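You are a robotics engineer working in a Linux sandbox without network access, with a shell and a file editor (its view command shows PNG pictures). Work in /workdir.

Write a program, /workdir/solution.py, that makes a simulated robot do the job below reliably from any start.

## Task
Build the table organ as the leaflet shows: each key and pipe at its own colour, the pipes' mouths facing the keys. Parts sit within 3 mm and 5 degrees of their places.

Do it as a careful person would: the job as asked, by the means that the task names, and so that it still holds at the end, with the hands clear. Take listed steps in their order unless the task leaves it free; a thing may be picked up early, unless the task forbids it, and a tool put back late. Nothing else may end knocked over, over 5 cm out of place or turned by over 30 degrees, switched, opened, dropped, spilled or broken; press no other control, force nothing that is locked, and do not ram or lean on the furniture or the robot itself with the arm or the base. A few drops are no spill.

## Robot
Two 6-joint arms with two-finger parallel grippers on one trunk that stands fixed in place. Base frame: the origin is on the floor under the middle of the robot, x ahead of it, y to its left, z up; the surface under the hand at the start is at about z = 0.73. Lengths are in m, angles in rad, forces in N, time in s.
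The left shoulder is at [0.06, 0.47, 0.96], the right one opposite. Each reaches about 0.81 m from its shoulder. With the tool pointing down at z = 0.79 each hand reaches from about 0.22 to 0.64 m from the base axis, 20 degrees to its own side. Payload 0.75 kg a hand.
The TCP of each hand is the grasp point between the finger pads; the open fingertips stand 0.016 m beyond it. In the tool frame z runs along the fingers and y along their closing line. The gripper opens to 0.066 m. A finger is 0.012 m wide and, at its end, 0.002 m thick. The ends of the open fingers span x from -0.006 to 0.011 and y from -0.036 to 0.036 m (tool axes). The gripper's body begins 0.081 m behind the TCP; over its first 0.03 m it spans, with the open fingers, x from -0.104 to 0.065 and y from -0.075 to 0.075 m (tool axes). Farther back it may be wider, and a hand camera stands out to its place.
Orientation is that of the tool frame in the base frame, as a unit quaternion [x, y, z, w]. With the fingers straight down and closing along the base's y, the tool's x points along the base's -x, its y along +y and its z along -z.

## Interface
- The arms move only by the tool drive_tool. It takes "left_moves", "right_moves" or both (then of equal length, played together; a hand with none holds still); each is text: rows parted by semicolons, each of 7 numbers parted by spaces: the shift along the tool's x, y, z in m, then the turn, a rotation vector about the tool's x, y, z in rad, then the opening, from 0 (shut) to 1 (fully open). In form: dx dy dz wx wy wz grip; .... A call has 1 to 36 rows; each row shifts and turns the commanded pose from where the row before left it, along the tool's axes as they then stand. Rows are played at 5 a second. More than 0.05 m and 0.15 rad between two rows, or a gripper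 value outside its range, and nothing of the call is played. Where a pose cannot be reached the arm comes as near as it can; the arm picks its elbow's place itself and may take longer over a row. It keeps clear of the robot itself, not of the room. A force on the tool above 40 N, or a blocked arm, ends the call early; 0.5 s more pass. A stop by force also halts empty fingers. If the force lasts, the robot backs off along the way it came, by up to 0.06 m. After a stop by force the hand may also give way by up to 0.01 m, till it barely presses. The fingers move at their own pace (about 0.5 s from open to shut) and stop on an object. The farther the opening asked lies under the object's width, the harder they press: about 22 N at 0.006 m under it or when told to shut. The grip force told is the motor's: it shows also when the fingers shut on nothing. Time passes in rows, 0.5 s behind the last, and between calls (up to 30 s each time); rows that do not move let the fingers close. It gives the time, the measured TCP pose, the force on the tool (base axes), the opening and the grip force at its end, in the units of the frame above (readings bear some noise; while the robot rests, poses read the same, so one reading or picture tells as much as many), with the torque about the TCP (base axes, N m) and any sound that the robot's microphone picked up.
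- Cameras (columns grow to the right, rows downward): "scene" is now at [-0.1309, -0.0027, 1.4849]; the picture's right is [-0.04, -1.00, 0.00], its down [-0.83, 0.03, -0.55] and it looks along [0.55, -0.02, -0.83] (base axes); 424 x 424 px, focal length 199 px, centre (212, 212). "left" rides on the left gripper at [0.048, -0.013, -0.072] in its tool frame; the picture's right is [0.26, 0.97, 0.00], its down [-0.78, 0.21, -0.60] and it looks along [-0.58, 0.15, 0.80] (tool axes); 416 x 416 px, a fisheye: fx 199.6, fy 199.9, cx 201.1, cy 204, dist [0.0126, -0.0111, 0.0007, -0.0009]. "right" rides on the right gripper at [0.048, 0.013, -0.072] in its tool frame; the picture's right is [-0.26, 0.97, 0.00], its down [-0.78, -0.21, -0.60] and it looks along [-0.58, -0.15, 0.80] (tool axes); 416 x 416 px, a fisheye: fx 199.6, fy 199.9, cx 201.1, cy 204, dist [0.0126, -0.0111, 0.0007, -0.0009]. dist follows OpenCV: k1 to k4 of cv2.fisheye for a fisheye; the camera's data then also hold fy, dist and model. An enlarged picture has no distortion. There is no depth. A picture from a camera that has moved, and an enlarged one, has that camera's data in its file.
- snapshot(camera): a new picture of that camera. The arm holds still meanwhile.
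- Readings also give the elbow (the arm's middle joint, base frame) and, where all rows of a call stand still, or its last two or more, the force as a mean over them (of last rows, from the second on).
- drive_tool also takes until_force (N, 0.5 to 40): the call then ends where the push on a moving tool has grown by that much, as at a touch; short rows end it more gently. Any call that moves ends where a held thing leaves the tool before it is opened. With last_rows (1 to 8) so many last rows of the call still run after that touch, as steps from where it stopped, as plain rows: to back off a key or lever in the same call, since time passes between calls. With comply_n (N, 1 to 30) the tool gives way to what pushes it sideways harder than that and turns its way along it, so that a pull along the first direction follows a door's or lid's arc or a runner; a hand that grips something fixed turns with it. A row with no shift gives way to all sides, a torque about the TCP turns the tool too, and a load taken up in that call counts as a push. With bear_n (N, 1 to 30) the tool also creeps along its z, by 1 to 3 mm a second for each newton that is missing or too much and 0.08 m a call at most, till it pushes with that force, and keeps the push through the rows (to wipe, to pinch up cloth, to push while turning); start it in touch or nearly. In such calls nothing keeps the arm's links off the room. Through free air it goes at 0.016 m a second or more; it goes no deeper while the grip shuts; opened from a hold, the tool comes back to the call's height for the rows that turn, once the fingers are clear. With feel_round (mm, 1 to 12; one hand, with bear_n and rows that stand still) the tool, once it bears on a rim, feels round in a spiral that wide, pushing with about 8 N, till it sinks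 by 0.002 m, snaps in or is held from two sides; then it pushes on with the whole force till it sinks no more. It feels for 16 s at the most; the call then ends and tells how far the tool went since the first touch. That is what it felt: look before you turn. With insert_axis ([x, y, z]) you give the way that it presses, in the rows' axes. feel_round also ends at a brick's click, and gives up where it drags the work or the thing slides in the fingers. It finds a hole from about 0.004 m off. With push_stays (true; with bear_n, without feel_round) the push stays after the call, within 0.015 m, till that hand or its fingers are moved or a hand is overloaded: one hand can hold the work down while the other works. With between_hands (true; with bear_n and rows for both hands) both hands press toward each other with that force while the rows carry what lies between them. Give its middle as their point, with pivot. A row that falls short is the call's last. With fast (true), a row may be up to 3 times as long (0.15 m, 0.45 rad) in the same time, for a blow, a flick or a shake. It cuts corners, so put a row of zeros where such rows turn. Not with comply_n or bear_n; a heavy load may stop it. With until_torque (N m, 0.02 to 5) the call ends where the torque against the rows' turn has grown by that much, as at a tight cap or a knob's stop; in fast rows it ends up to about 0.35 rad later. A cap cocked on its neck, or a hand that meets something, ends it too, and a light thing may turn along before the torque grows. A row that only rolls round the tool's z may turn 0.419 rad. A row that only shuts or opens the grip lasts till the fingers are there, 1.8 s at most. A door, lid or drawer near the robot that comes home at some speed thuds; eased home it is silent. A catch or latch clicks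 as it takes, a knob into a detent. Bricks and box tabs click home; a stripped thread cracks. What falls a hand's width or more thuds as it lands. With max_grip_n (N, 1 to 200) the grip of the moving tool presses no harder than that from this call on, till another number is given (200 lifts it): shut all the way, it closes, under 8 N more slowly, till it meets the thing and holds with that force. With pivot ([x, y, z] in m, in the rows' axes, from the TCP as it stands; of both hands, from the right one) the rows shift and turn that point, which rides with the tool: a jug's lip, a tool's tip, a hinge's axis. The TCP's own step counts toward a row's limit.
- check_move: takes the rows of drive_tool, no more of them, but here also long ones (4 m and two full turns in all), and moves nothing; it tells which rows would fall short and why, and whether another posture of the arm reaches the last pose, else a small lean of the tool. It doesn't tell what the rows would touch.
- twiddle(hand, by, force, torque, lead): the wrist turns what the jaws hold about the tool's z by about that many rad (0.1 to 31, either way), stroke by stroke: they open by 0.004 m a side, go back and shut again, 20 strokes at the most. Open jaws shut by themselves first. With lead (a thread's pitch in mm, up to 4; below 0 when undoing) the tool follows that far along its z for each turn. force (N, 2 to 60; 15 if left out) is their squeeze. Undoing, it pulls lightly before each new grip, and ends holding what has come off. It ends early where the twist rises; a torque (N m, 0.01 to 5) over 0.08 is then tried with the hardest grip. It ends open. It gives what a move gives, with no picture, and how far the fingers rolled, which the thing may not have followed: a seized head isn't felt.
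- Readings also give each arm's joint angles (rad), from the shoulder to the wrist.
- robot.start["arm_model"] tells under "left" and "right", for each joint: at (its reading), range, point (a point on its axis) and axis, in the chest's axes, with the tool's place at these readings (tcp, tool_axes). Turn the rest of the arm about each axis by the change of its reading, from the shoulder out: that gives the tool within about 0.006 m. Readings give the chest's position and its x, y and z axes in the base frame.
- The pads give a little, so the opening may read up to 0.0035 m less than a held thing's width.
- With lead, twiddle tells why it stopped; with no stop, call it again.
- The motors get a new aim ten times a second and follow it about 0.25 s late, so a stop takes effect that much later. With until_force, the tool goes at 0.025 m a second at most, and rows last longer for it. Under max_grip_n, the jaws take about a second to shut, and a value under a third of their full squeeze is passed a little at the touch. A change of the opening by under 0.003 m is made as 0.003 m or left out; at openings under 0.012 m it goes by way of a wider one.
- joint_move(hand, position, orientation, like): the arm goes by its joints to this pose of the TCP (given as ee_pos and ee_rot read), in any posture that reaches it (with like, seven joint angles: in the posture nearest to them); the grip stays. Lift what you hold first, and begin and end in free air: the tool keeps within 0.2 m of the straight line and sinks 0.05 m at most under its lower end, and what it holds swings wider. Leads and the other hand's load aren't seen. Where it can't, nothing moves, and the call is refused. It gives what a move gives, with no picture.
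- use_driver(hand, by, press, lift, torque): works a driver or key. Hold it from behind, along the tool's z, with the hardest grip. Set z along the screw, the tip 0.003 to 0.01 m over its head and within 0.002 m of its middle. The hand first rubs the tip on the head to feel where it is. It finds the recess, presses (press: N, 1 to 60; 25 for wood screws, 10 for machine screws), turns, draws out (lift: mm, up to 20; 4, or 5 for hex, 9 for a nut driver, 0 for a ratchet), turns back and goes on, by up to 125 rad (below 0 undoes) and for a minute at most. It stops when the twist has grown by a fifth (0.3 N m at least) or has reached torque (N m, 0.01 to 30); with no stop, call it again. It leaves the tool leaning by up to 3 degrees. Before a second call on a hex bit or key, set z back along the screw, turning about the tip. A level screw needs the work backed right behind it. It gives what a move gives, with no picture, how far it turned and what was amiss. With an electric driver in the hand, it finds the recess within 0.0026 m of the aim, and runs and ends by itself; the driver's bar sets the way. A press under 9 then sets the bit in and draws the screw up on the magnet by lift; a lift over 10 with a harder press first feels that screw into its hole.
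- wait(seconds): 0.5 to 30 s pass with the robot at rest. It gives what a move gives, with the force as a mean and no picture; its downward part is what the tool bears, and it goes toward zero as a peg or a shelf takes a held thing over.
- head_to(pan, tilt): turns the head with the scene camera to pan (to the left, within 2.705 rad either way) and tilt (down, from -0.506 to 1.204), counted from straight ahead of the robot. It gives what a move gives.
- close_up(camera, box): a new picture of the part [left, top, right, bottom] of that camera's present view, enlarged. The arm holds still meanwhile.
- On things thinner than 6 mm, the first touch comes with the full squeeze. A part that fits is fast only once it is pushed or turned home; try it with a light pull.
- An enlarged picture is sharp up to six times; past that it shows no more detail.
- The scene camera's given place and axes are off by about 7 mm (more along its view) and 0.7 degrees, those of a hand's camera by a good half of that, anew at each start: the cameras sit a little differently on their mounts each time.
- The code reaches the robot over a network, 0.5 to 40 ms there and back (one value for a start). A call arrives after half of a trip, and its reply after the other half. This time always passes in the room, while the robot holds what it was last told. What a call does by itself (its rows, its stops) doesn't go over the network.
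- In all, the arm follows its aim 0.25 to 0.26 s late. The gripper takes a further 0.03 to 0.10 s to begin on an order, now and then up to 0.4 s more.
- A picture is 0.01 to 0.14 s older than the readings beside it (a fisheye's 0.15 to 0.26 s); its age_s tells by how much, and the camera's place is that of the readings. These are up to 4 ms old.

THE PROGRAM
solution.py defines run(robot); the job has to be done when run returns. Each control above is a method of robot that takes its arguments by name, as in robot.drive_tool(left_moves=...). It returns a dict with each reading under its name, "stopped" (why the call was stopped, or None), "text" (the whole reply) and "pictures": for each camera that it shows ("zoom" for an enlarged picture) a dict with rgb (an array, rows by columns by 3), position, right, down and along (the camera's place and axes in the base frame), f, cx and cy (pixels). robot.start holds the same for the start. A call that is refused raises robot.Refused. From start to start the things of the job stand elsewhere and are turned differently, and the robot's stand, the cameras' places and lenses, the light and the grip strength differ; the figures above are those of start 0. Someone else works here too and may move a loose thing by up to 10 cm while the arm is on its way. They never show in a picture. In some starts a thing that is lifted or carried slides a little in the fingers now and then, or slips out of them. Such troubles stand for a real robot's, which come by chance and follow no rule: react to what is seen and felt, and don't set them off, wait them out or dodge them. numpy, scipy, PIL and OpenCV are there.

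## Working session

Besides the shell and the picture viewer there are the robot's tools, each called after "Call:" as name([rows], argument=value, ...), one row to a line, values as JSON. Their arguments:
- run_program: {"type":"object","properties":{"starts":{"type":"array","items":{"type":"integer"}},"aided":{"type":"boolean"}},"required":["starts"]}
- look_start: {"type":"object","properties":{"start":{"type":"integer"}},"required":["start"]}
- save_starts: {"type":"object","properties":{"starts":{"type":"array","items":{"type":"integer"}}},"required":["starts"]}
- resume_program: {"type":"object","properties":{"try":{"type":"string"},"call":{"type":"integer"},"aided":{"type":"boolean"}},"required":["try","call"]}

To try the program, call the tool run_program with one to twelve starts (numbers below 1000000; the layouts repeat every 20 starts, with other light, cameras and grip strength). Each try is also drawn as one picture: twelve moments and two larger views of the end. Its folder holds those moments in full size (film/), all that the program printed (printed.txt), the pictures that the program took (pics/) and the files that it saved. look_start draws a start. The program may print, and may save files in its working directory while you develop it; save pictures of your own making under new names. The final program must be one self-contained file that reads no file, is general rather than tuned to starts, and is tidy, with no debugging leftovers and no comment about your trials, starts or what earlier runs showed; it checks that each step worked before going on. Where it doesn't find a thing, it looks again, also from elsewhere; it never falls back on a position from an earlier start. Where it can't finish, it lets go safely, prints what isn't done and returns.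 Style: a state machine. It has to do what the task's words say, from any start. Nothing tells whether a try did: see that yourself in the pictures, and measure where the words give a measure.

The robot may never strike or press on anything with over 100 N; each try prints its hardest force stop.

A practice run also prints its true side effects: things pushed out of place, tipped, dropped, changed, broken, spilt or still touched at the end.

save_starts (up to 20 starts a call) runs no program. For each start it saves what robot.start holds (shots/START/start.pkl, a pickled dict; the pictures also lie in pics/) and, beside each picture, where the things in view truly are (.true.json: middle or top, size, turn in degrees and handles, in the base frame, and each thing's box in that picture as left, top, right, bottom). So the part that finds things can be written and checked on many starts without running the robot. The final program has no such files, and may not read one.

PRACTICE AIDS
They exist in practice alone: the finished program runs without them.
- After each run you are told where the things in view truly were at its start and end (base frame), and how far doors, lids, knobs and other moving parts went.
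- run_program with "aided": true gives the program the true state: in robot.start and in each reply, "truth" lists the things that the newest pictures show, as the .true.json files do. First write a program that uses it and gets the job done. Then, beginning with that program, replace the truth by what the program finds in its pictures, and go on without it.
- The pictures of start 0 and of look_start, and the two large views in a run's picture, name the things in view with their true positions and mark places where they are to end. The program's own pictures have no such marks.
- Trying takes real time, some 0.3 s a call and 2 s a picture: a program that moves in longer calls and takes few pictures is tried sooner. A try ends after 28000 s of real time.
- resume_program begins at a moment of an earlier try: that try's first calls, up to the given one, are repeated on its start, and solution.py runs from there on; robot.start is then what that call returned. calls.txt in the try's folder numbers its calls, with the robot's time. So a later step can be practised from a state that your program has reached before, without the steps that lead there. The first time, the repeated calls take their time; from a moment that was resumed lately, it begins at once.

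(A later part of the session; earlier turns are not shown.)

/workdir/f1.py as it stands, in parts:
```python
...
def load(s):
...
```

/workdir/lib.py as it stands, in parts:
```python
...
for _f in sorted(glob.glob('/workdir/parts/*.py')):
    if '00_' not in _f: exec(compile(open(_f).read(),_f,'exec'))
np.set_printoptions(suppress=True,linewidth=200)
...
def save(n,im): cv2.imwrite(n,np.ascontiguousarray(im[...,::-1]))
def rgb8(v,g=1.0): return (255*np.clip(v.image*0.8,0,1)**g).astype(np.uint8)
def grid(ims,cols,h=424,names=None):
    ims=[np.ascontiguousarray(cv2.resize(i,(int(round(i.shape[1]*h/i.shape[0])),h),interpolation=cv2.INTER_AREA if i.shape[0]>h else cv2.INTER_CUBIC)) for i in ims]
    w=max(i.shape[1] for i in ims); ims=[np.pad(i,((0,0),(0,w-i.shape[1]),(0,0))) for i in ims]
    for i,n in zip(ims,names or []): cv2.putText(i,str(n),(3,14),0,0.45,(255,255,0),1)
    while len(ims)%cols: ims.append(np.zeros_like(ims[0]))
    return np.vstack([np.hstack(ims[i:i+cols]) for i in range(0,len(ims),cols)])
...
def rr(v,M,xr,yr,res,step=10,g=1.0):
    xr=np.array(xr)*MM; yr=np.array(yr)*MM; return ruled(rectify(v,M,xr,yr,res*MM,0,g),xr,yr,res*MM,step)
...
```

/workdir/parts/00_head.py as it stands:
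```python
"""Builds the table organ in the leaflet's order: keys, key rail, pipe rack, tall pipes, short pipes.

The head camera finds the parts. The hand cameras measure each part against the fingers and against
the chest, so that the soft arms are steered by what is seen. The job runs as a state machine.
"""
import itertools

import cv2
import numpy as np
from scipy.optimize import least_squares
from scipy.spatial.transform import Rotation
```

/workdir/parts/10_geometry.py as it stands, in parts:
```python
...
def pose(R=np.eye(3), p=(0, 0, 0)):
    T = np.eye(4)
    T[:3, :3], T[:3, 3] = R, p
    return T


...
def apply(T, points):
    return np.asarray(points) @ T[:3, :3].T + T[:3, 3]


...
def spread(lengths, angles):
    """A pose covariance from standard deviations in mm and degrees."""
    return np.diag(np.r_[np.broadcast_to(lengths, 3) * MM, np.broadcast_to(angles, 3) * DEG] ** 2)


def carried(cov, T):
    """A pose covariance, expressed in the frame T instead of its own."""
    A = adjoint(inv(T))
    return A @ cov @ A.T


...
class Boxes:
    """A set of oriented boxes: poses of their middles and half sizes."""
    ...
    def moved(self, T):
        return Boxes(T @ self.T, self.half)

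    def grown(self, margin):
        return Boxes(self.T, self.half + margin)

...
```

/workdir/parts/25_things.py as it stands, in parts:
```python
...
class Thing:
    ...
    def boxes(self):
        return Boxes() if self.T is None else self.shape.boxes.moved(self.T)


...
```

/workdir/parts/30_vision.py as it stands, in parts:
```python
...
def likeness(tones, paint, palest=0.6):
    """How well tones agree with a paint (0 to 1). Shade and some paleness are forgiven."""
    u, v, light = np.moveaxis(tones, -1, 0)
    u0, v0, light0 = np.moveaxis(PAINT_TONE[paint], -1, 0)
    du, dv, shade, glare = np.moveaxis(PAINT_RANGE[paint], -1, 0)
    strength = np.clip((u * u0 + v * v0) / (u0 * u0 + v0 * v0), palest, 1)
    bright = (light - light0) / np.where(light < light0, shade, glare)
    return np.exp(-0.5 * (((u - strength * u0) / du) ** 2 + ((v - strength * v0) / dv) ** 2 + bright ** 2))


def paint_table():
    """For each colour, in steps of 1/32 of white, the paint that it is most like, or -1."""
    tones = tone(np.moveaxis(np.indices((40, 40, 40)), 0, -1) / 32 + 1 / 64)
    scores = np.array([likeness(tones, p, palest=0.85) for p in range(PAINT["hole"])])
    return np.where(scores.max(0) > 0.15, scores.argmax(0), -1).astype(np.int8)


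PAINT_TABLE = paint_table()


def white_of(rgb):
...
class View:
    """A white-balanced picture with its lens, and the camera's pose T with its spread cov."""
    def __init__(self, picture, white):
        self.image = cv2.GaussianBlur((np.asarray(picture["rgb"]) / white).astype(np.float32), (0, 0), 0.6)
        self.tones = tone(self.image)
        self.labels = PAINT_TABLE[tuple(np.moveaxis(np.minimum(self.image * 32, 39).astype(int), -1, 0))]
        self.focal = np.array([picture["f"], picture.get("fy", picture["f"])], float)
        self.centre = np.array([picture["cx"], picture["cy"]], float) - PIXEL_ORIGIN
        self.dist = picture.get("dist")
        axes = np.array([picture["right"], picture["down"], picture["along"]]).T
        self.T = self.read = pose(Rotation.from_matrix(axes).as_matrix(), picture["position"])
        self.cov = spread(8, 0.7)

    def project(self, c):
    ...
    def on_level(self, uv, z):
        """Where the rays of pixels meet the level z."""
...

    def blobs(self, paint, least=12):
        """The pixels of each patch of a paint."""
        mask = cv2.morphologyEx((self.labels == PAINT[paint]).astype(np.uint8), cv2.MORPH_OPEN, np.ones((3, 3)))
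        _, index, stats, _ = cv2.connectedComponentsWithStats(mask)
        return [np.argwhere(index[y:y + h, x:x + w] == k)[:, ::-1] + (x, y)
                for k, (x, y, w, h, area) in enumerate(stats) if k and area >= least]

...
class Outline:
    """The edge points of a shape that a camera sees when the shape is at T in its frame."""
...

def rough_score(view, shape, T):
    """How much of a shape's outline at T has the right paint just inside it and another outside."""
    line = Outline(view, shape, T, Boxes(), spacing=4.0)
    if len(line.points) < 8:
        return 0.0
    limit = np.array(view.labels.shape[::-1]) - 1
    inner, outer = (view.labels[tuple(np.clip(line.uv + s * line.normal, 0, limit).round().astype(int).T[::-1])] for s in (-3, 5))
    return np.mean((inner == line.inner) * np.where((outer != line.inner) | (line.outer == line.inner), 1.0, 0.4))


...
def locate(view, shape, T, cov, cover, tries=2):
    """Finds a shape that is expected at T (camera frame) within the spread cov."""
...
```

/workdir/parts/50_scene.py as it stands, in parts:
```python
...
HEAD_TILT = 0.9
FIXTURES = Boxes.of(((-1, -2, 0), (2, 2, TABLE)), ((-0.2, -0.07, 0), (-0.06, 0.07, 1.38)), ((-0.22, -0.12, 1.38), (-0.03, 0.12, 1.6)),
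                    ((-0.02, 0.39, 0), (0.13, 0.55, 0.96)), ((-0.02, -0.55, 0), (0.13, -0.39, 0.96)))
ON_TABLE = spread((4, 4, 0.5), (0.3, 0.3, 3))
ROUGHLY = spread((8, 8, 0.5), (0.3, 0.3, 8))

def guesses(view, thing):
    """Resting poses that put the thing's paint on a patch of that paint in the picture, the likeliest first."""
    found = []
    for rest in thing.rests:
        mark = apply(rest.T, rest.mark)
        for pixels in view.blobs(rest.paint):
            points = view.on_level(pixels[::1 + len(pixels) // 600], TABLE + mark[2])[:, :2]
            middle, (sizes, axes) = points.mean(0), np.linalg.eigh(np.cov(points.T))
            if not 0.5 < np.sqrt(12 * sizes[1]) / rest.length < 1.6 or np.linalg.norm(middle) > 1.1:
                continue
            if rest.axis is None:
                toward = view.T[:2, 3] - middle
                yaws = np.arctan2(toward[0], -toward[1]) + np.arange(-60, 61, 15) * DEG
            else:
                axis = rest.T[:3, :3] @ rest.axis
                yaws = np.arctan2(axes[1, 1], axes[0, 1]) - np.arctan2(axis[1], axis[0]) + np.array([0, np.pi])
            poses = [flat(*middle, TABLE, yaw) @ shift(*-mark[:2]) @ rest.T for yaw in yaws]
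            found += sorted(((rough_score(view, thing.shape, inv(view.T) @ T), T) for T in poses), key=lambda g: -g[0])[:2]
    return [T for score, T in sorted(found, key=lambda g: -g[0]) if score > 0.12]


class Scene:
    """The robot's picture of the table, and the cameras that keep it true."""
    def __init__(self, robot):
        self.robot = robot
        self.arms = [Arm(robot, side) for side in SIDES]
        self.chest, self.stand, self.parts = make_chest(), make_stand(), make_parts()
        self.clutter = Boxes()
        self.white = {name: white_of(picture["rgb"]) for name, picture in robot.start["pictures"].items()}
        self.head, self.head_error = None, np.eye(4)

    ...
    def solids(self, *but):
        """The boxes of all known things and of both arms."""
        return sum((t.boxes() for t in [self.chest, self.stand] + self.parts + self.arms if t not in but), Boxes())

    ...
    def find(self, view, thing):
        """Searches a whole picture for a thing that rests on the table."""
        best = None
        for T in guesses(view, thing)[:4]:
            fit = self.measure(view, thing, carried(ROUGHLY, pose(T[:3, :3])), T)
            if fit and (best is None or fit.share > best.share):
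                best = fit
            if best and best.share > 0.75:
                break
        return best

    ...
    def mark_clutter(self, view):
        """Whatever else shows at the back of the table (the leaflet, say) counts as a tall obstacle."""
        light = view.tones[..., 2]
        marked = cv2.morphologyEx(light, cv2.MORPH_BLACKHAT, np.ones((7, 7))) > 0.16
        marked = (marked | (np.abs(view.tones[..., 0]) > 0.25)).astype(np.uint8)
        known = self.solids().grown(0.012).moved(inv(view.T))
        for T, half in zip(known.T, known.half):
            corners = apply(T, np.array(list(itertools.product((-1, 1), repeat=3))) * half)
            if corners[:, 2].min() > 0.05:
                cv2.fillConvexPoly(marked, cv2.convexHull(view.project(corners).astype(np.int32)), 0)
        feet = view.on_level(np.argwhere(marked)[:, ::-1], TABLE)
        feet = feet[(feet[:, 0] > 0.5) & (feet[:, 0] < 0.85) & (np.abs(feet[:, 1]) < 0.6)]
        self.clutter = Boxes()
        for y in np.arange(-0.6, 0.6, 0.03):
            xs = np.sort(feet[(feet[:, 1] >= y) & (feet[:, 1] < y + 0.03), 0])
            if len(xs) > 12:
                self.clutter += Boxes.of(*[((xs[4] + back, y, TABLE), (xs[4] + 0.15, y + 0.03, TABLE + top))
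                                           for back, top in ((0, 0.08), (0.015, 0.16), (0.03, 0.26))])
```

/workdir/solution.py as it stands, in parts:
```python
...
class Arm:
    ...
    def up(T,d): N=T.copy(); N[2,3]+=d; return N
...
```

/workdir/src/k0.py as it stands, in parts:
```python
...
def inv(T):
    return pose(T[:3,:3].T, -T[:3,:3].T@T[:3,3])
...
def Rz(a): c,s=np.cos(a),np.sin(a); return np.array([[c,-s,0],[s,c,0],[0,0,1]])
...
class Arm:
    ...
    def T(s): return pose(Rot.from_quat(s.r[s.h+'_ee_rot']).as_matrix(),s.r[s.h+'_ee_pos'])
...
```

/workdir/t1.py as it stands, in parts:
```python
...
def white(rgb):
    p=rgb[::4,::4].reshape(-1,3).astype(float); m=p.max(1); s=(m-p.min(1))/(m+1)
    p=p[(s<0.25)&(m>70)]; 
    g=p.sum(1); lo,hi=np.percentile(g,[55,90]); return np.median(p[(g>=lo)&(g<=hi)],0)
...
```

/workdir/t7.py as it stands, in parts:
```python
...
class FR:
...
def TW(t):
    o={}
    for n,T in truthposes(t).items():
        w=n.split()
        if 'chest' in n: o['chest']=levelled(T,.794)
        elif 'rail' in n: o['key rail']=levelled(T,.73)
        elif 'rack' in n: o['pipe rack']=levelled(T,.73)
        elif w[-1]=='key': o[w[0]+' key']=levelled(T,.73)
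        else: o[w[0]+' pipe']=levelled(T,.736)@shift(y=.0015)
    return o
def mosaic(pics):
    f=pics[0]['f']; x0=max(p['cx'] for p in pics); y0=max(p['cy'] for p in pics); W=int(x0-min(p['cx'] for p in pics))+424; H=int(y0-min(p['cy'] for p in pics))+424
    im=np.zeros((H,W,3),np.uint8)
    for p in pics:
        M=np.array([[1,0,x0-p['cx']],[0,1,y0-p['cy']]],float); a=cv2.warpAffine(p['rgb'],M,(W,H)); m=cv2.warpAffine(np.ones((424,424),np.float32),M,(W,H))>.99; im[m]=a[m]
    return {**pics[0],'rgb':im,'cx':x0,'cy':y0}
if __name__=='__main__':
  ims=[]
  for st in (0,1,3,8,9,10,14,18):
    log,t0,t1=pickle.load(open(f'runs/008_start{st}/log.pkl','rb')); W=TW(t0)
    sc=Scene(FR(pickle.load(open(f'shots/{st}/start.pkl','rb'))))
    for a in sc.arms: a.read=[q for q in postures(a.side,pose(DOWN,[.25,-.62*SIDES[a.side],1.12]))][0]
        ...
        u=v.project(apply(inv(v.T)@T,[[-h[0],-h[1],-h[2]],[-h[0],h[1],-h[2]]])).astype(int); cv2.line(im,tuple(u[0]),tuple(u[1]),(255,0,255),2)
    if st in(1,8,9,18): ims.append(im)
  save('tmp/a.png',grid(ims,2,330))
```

View /workdir/tmp/a.png

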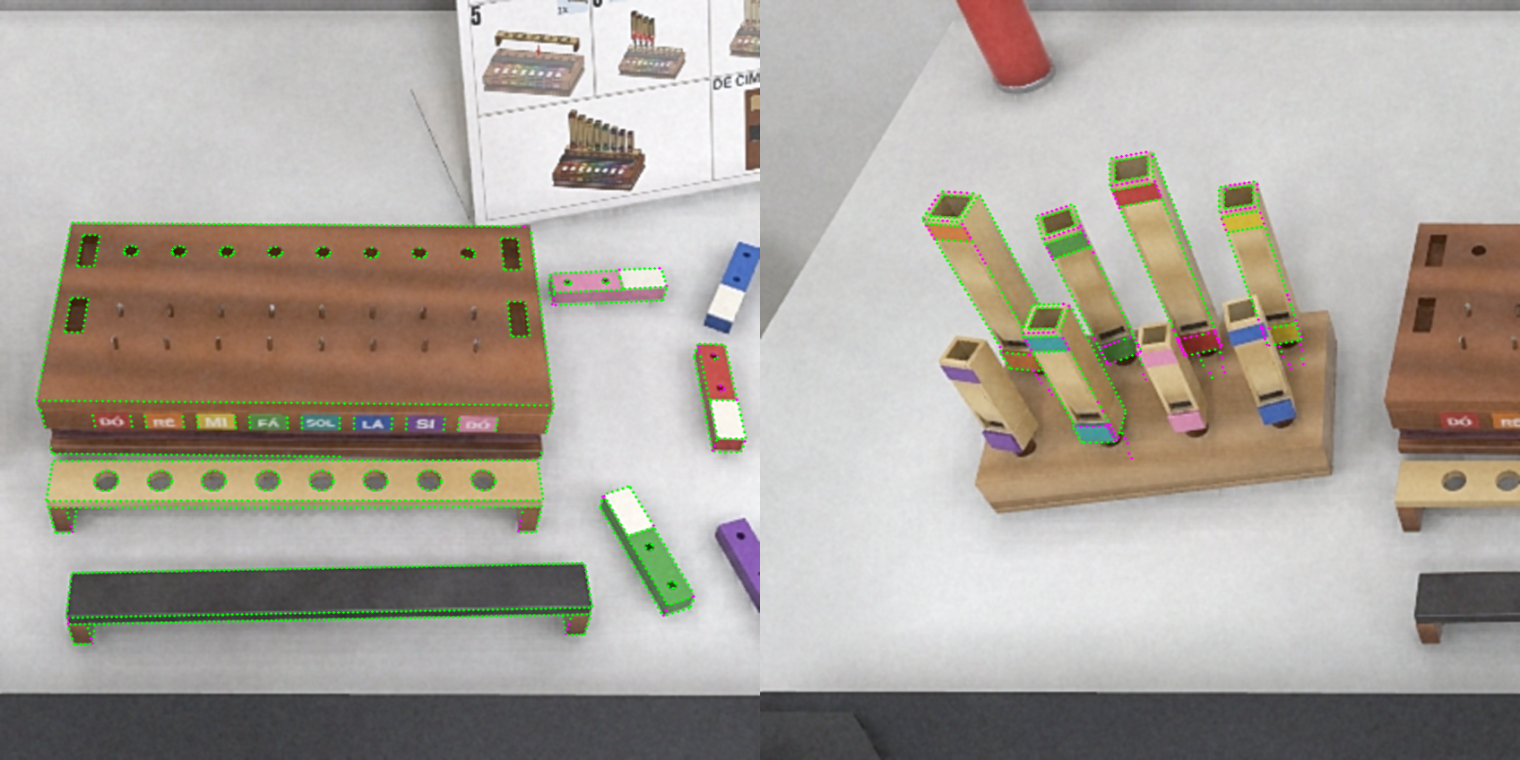

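```bash
cd /workdir && sed -i 's|(u0 \* u0 + v0 \* v0), palest|(u0 * u0 + v0 * v0 + 1e-6), palest|' parts/30_vision.py && rm -f tmp/a.png && python t7.py
```

```text
Traceback (most recent call last):
  File "/workdir/t7.py", line 35, in <module>
    sc.place_stand(); sc.mark_clutter(v); print(st,'%.1fs'%(time.time()-t),out)
                      ~~~~~~~~~~~~~~~^^^
  File "/workdir/parts/50_scene.py", line 119, in mark_clutter
    corners = apply(T, np.array(list(itertools.product((-1, 1), repeat=3))) * half)
                                     ^^^^^^^^^
NameError: name 'itertools' is not defined. Did you forget to import 'itertools'?
```

View /workdir/tmp/a.png

```text
The path /workdir/tmp/a.png does not exist. Please provide a valid path.
```

```bash
cd /workdir && sed -i "s/    if '00_' not in _f: exec/    exec/" lib.py && python t7.py
```

```text
0 1.3s ['ch1.00']
1 2.6s ['ch1.00', 'NO key rail']
3 1.8s ['ch0.97', 'yellow key 0.92 7mm 1deg', 'teal key 0.82 7mm 0deg']
8 1.7s ['ch1.00', 'NO key rail']
9 3.0s ['ch0.96', 'yellow key 0.78 7mm 0deg', 'blue key 0.62 8mm 0deg']
10 3.0s ['ch1.00', 'red key 0.62 3mm 0deg', 'blue key 0.55 6mm 0deg', 'NO purple pipe', 'NO teal pipe', 'NO orange pipe']
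14 2.0s ['ch1.00', 'yellow key 0.90 6mm 1deg', 'teal key 0.93 6mm 0deg', 'NO key rail']
18 2.4s ['ch1.00', 'red key 0.72 7mm 0deg', 'orange key 0.75 7mm 0deg', 'yellow key 0.86 7mm 0deg', 'teal key 0.83 7mm 0deg', 'blue key 0.87 7mm 0deg', 'NO key rail']
```

View /workdir/tmp/a.png

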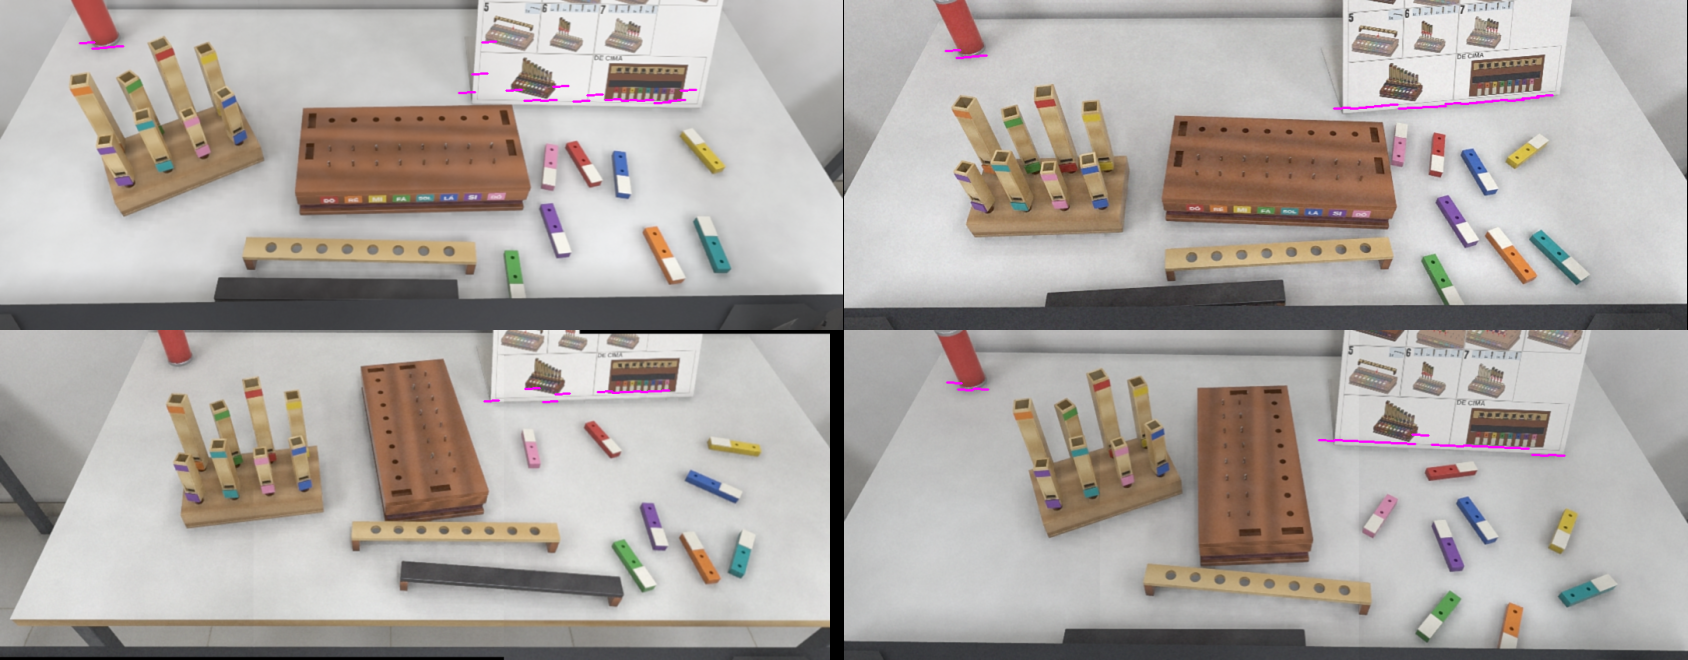

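```bash
cd /workdir && cat > t3.py <<'E'
exec(open('t7.py').read().split("if __name__")[0])
ims=[]
for st in (1,18,8):
    log,t0,t1=pickle.load(open(f'runs/008_start{st}/log.pkl','rb')); W=TW(t0); S=pickle.load(open(f'shots/{st}/start.pkl','rb')); sc=Scene(FR(S))
    v=View(mosaic([l[3] for l in log[:3]]),sc.white['scene']); f=sc.find(v,sc.chest); C=W['chest']; v.T=C@inv(f.T)@v.T
    u=300; col=v.labels[:,u]==BLACK; r=np.flatnonzero(~col[:-3])[-1]; print(st,'head',v.T[:3,3].round(3),[v.on_level([u,r+.5],z).round(3) for z in (.73,.80)],W['key rail'][:2,3])
    ims+= [rgb8(View(log[6][3],sc.white['right']),.6)]; print(log[6][3]['position'])
    if st==1: ims.append(rgb8(View(S['pictures']['scene'],sc.white['scene']),.6))
save('tmp/a.png',grid(ims,4,400))
E
python t3.py
```

```text
1 head [-0.122 -0.009  1.487] [array([0.224, 0.201, 0.73 ]), array([0.192, 0.182, 0.8  ])] [0.225 0.056]
[ 0.1902 -0.0511  0.923 ]
18 head [-0.121  0.008  1.497] [array([0.247, 0.232, 0.73 ]), array([0.214, 0.212, 0.8  ])] [0.215 0.072]
[ 0.1815 -0.0358  0.9233]
8 head [-0.125  0.008  1.5  ] [array([0.248, 0.235, 0.73 ]), array([0.214, 0.215, 0.8  ])] [0.222 0.103]
[ 0.1882 -0.0058  0.9221]
```

View /workdir/tmp/a.png

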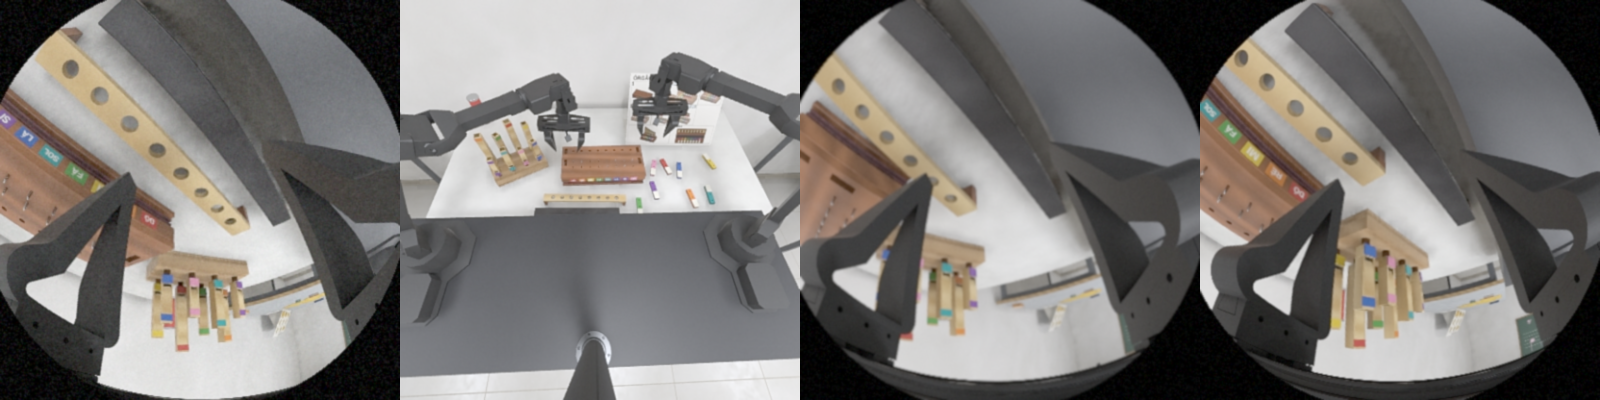

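```bash
cd /workdir && cat > t3.py <<'E'
exec(open('t7.py').read().split("if __name__")[0])
ims=[]
for st in (1,18,3):
    log,t0,t1=pickle.load(open(f'runs/008_start{st}/log.pkl','rb')); W=TW(t0); S=pickle.load(open(f'shots/{st}/start.pkl','rb')); sc=Scene(FR(S))
    v=View(mosaic([l[3] for l in log[:3]]),sc.white['scene']); f=sc.find(v,sc.chest); C=W['chest']; v.T=C@inv(f.T)@v.T
    for u in (150,950):
        col=v.labels[:,u]==BLACK; r=np.flatnonzero(~col[:-3])[-1]; print(st,'head',[v.on_level([u,r+.5],z).round(3) for z in (.73,.80)])
    v=View(log[6][3],sc.white['right']); P=W['pipe rack']; T=inv(v.read)@P; f=locate(v,sc.parts[9].shape,T,carried(spread(8,3),T),Boxes(),4); cam=P@inv(f.T); print(f.share,cam[:3,3].round(3))
    ims.append(rr(v,inv(cam)@pose(Rz(-np.pi/2),(0,0,.73)),(-60,100),(100,300),0.4,10,.5))
save('tmp/a.png',grid(ims,3,500))
E
python t3.py
```

```text
1 head [array([0.222, 0.362, 0.73 ]), array([0.19 , 0.328, 0.8  ])]
1 head [array([ 0.224, -0.513,  0.73 ]), array([ 0.192, -0.466,  0.8  ])]
0.9902912621359223 [ 0.2   -0.052  0.919]
18 head [array([0.227, 0.392, 0.73 ]), array([0.195, 0.357, 0.8  ])]
18 head [array([ 0.219, -0.483,  0.73 ]), array([ 0.188, -0.439,  0.8  ])]
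0.9695652173913043 [ 0.185 -0.033  0.927]
3 head [array([0.227, 0.396, 0.73 ]), array([0.194, 0.36 , 0.8  ])]
3 head [array([ 0.22 , -0.495,  0.73 ]), array([ 0.188, -0.45 ,  0.8  ])]
0.9727891156462585 [ 0.242 -0.112  0.925]
```

View /workdir/tmp/a.png

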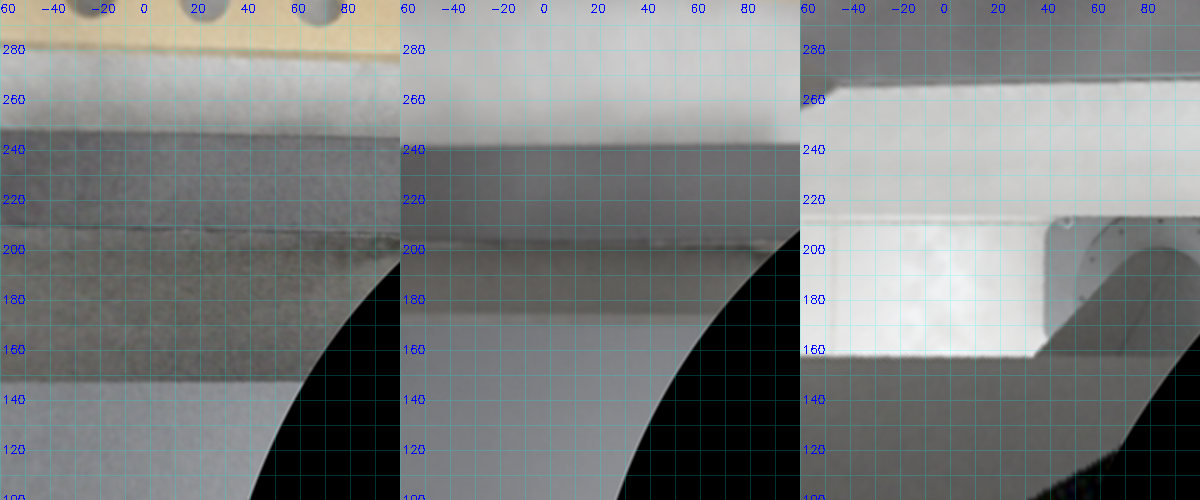

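```bash
cd /workdir && python - <<'E'
s=open('parts/50_scene.py').read()
a=s.index('FIXTURES ='); b=s.index('ON_TABLE')
s=s[:a]+'''DECK = Boxes.of(((-0.3, -0.7, 0.772), (0.176, 0.7, 0.835)))
FIXTURES = Boxes.of(((-1, -2, 0), (2, 2, TABLE)), ((-0.2, -0.07, 0), (-0.06, 0.07, 1.38)), ((-0.22, -0.12, 1.38), (-0.03, 0.12, 1.6)),
                    ((-0.02, 0.39, 0), (0.13, 0.55, 0.96)), ((-0.02, -0.55, 0), (0.13, -0.39, 0.96)))
'''+s[b:]
s=s.replace('''    for rest in thing.rests:
        mark = apply(rest.T, rest.mark)
        for pixels in view.blobs(rest.paint):
            points = view.on_level(pixels[::1 + len(pixels) // 600], TABLE + mark[2])[:, :2]
''','''    for rest in thing.rests:
        mark = apply(rest.T, rest.mark)
        for pixels in view.blobs(rest.paint):
            points = view.on_level(pixels[::1 + len(pixels) // 600], TABLE + mark[2])[:, :2]
''')
s=s.replace('''self.arms if t not in but), Boxes())''','''self.arms if t not in but), DECK)''')
s=s.replace('''        """The boxes of all known things and of both arms."""''','''        """The boxes of all known things, both arms and the robot's deck."""''')
s=s.replace('''def guesses(view, thing):''','''def guesses(view, thing, cover):''').replace("rough_score(view, thing.shape, inv(view.T) @ T), T)","rough_score(view, thing.shape, inv(view.T) @ T, cover), T)")
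s=s.replace('''        for T in guesses(view, thing)[:4]:''','''        view.blank(DECK.grown(0.004) + self.arms[0].boxes() + self.arms[1].boxes())
        for T in guesses(view, thing, DECK.moved(inv(view.T)))[:4]:''')
a=s.index("        known = self.solids().grown"); b=s.index("        feet = view.on_level")
s=s[:a]+'''        marked &= ~view.behind(self.solids().grown(0.012))
'''+s[b:]
s=s.replace('''        marked = cv2.morphologyEx(light, cv2.MORPH_BLACKHAT, np.ones((7, 7))) > 0.16
        marked = (marked | (np.abs(view.tones[..., 0]) > 0.25)).astype(np.uint8)
''','''        marked = (cv2.morphologyEx(light, cv2.MORPH_BLACKHAT, np.ones((7, 7))) > 0.13) | (np.abs(view.tones[..., 0]) > 0.25)
''')
s=s.replace('''        view.blank(DECK.grown(0.004) + self.arms[0].boxes() + self.arms[1].boxes())
''','''        view.labels[view.behind(DECK.grown(0.003) + self.arms[0].boxes() + self.arms[1].boxes())] = -1
''')
open('parts/50_scene.py','w').write(s)
s=open('parts/30_vision.py').read()
s=s.replace("def rough_score(view, shape, T):","def rough_score(view, shape, T, cover):").replace("Outline(view, shape, T, Boxes(), spacing=4.0)","Outline(view, shape, T, cover, spacing=4.0)")
s=s.replace('''    def blobs(self''','''    def behind(self, boxes):
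        """The pixels that boxes (in the base frame) take up."""
        mask = np.zeros(self.labels.shape, np.uint8)
        for T, half in zip(inv(self.T) @ boxes.T, boxes.half):
            points = apply(T, BOX_EDGES * half)
            points = points[points[:, 2] > 0.15 * np.linalg.norm(points, axis=1)]
            if len(points):
                cv2.fillConvexPoly(mask, cv2.convexHull(self.project(points).round().astype(np.int32)), 1)
        return mask > 0

    def blobs(self''')
s=s.replace('''PAINT_TABLE = paint_table()
''','''PAINT_TABLE = paint_table()
BOX_EDGES = np.array([np.roll((a, b, c), k) for k in range(3) for a in (-1, 1) for b in (-1, 1) for c in np.linspace(-1, 1, 9)])
''')
open('parts/30_vision.py','w').write(s)
s=open('parts/00_head.py').read().replace("import itertools\n\n","")
open('parts/00_head.py','w').write(s)
E
sed -i 's/if st in(1,8,9,18)/if st in(10,14)/; s/d>.006/d>.009/' t7.py; python t7.py
```

```text
0 1.2s ['ch1.00']
1 2.3s ['ch1.00', 'key rail 0.83 9mm 0deg']
3 2.0s ['ch0.97']
8 2.1s ['ch1.00']
9 3.2s ['ch0.96']
10 2.8s ['ch1.00', 'red key 0.62 3mm 0deg', 'blue key 0.55 6mm 0deg', 'NO purple pipe', 'NO teal pipe', 'NO orange pipe']
14 1.6s ['ch1.00']
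18 1.8s ['ch1.00', 'NO key rail']
```

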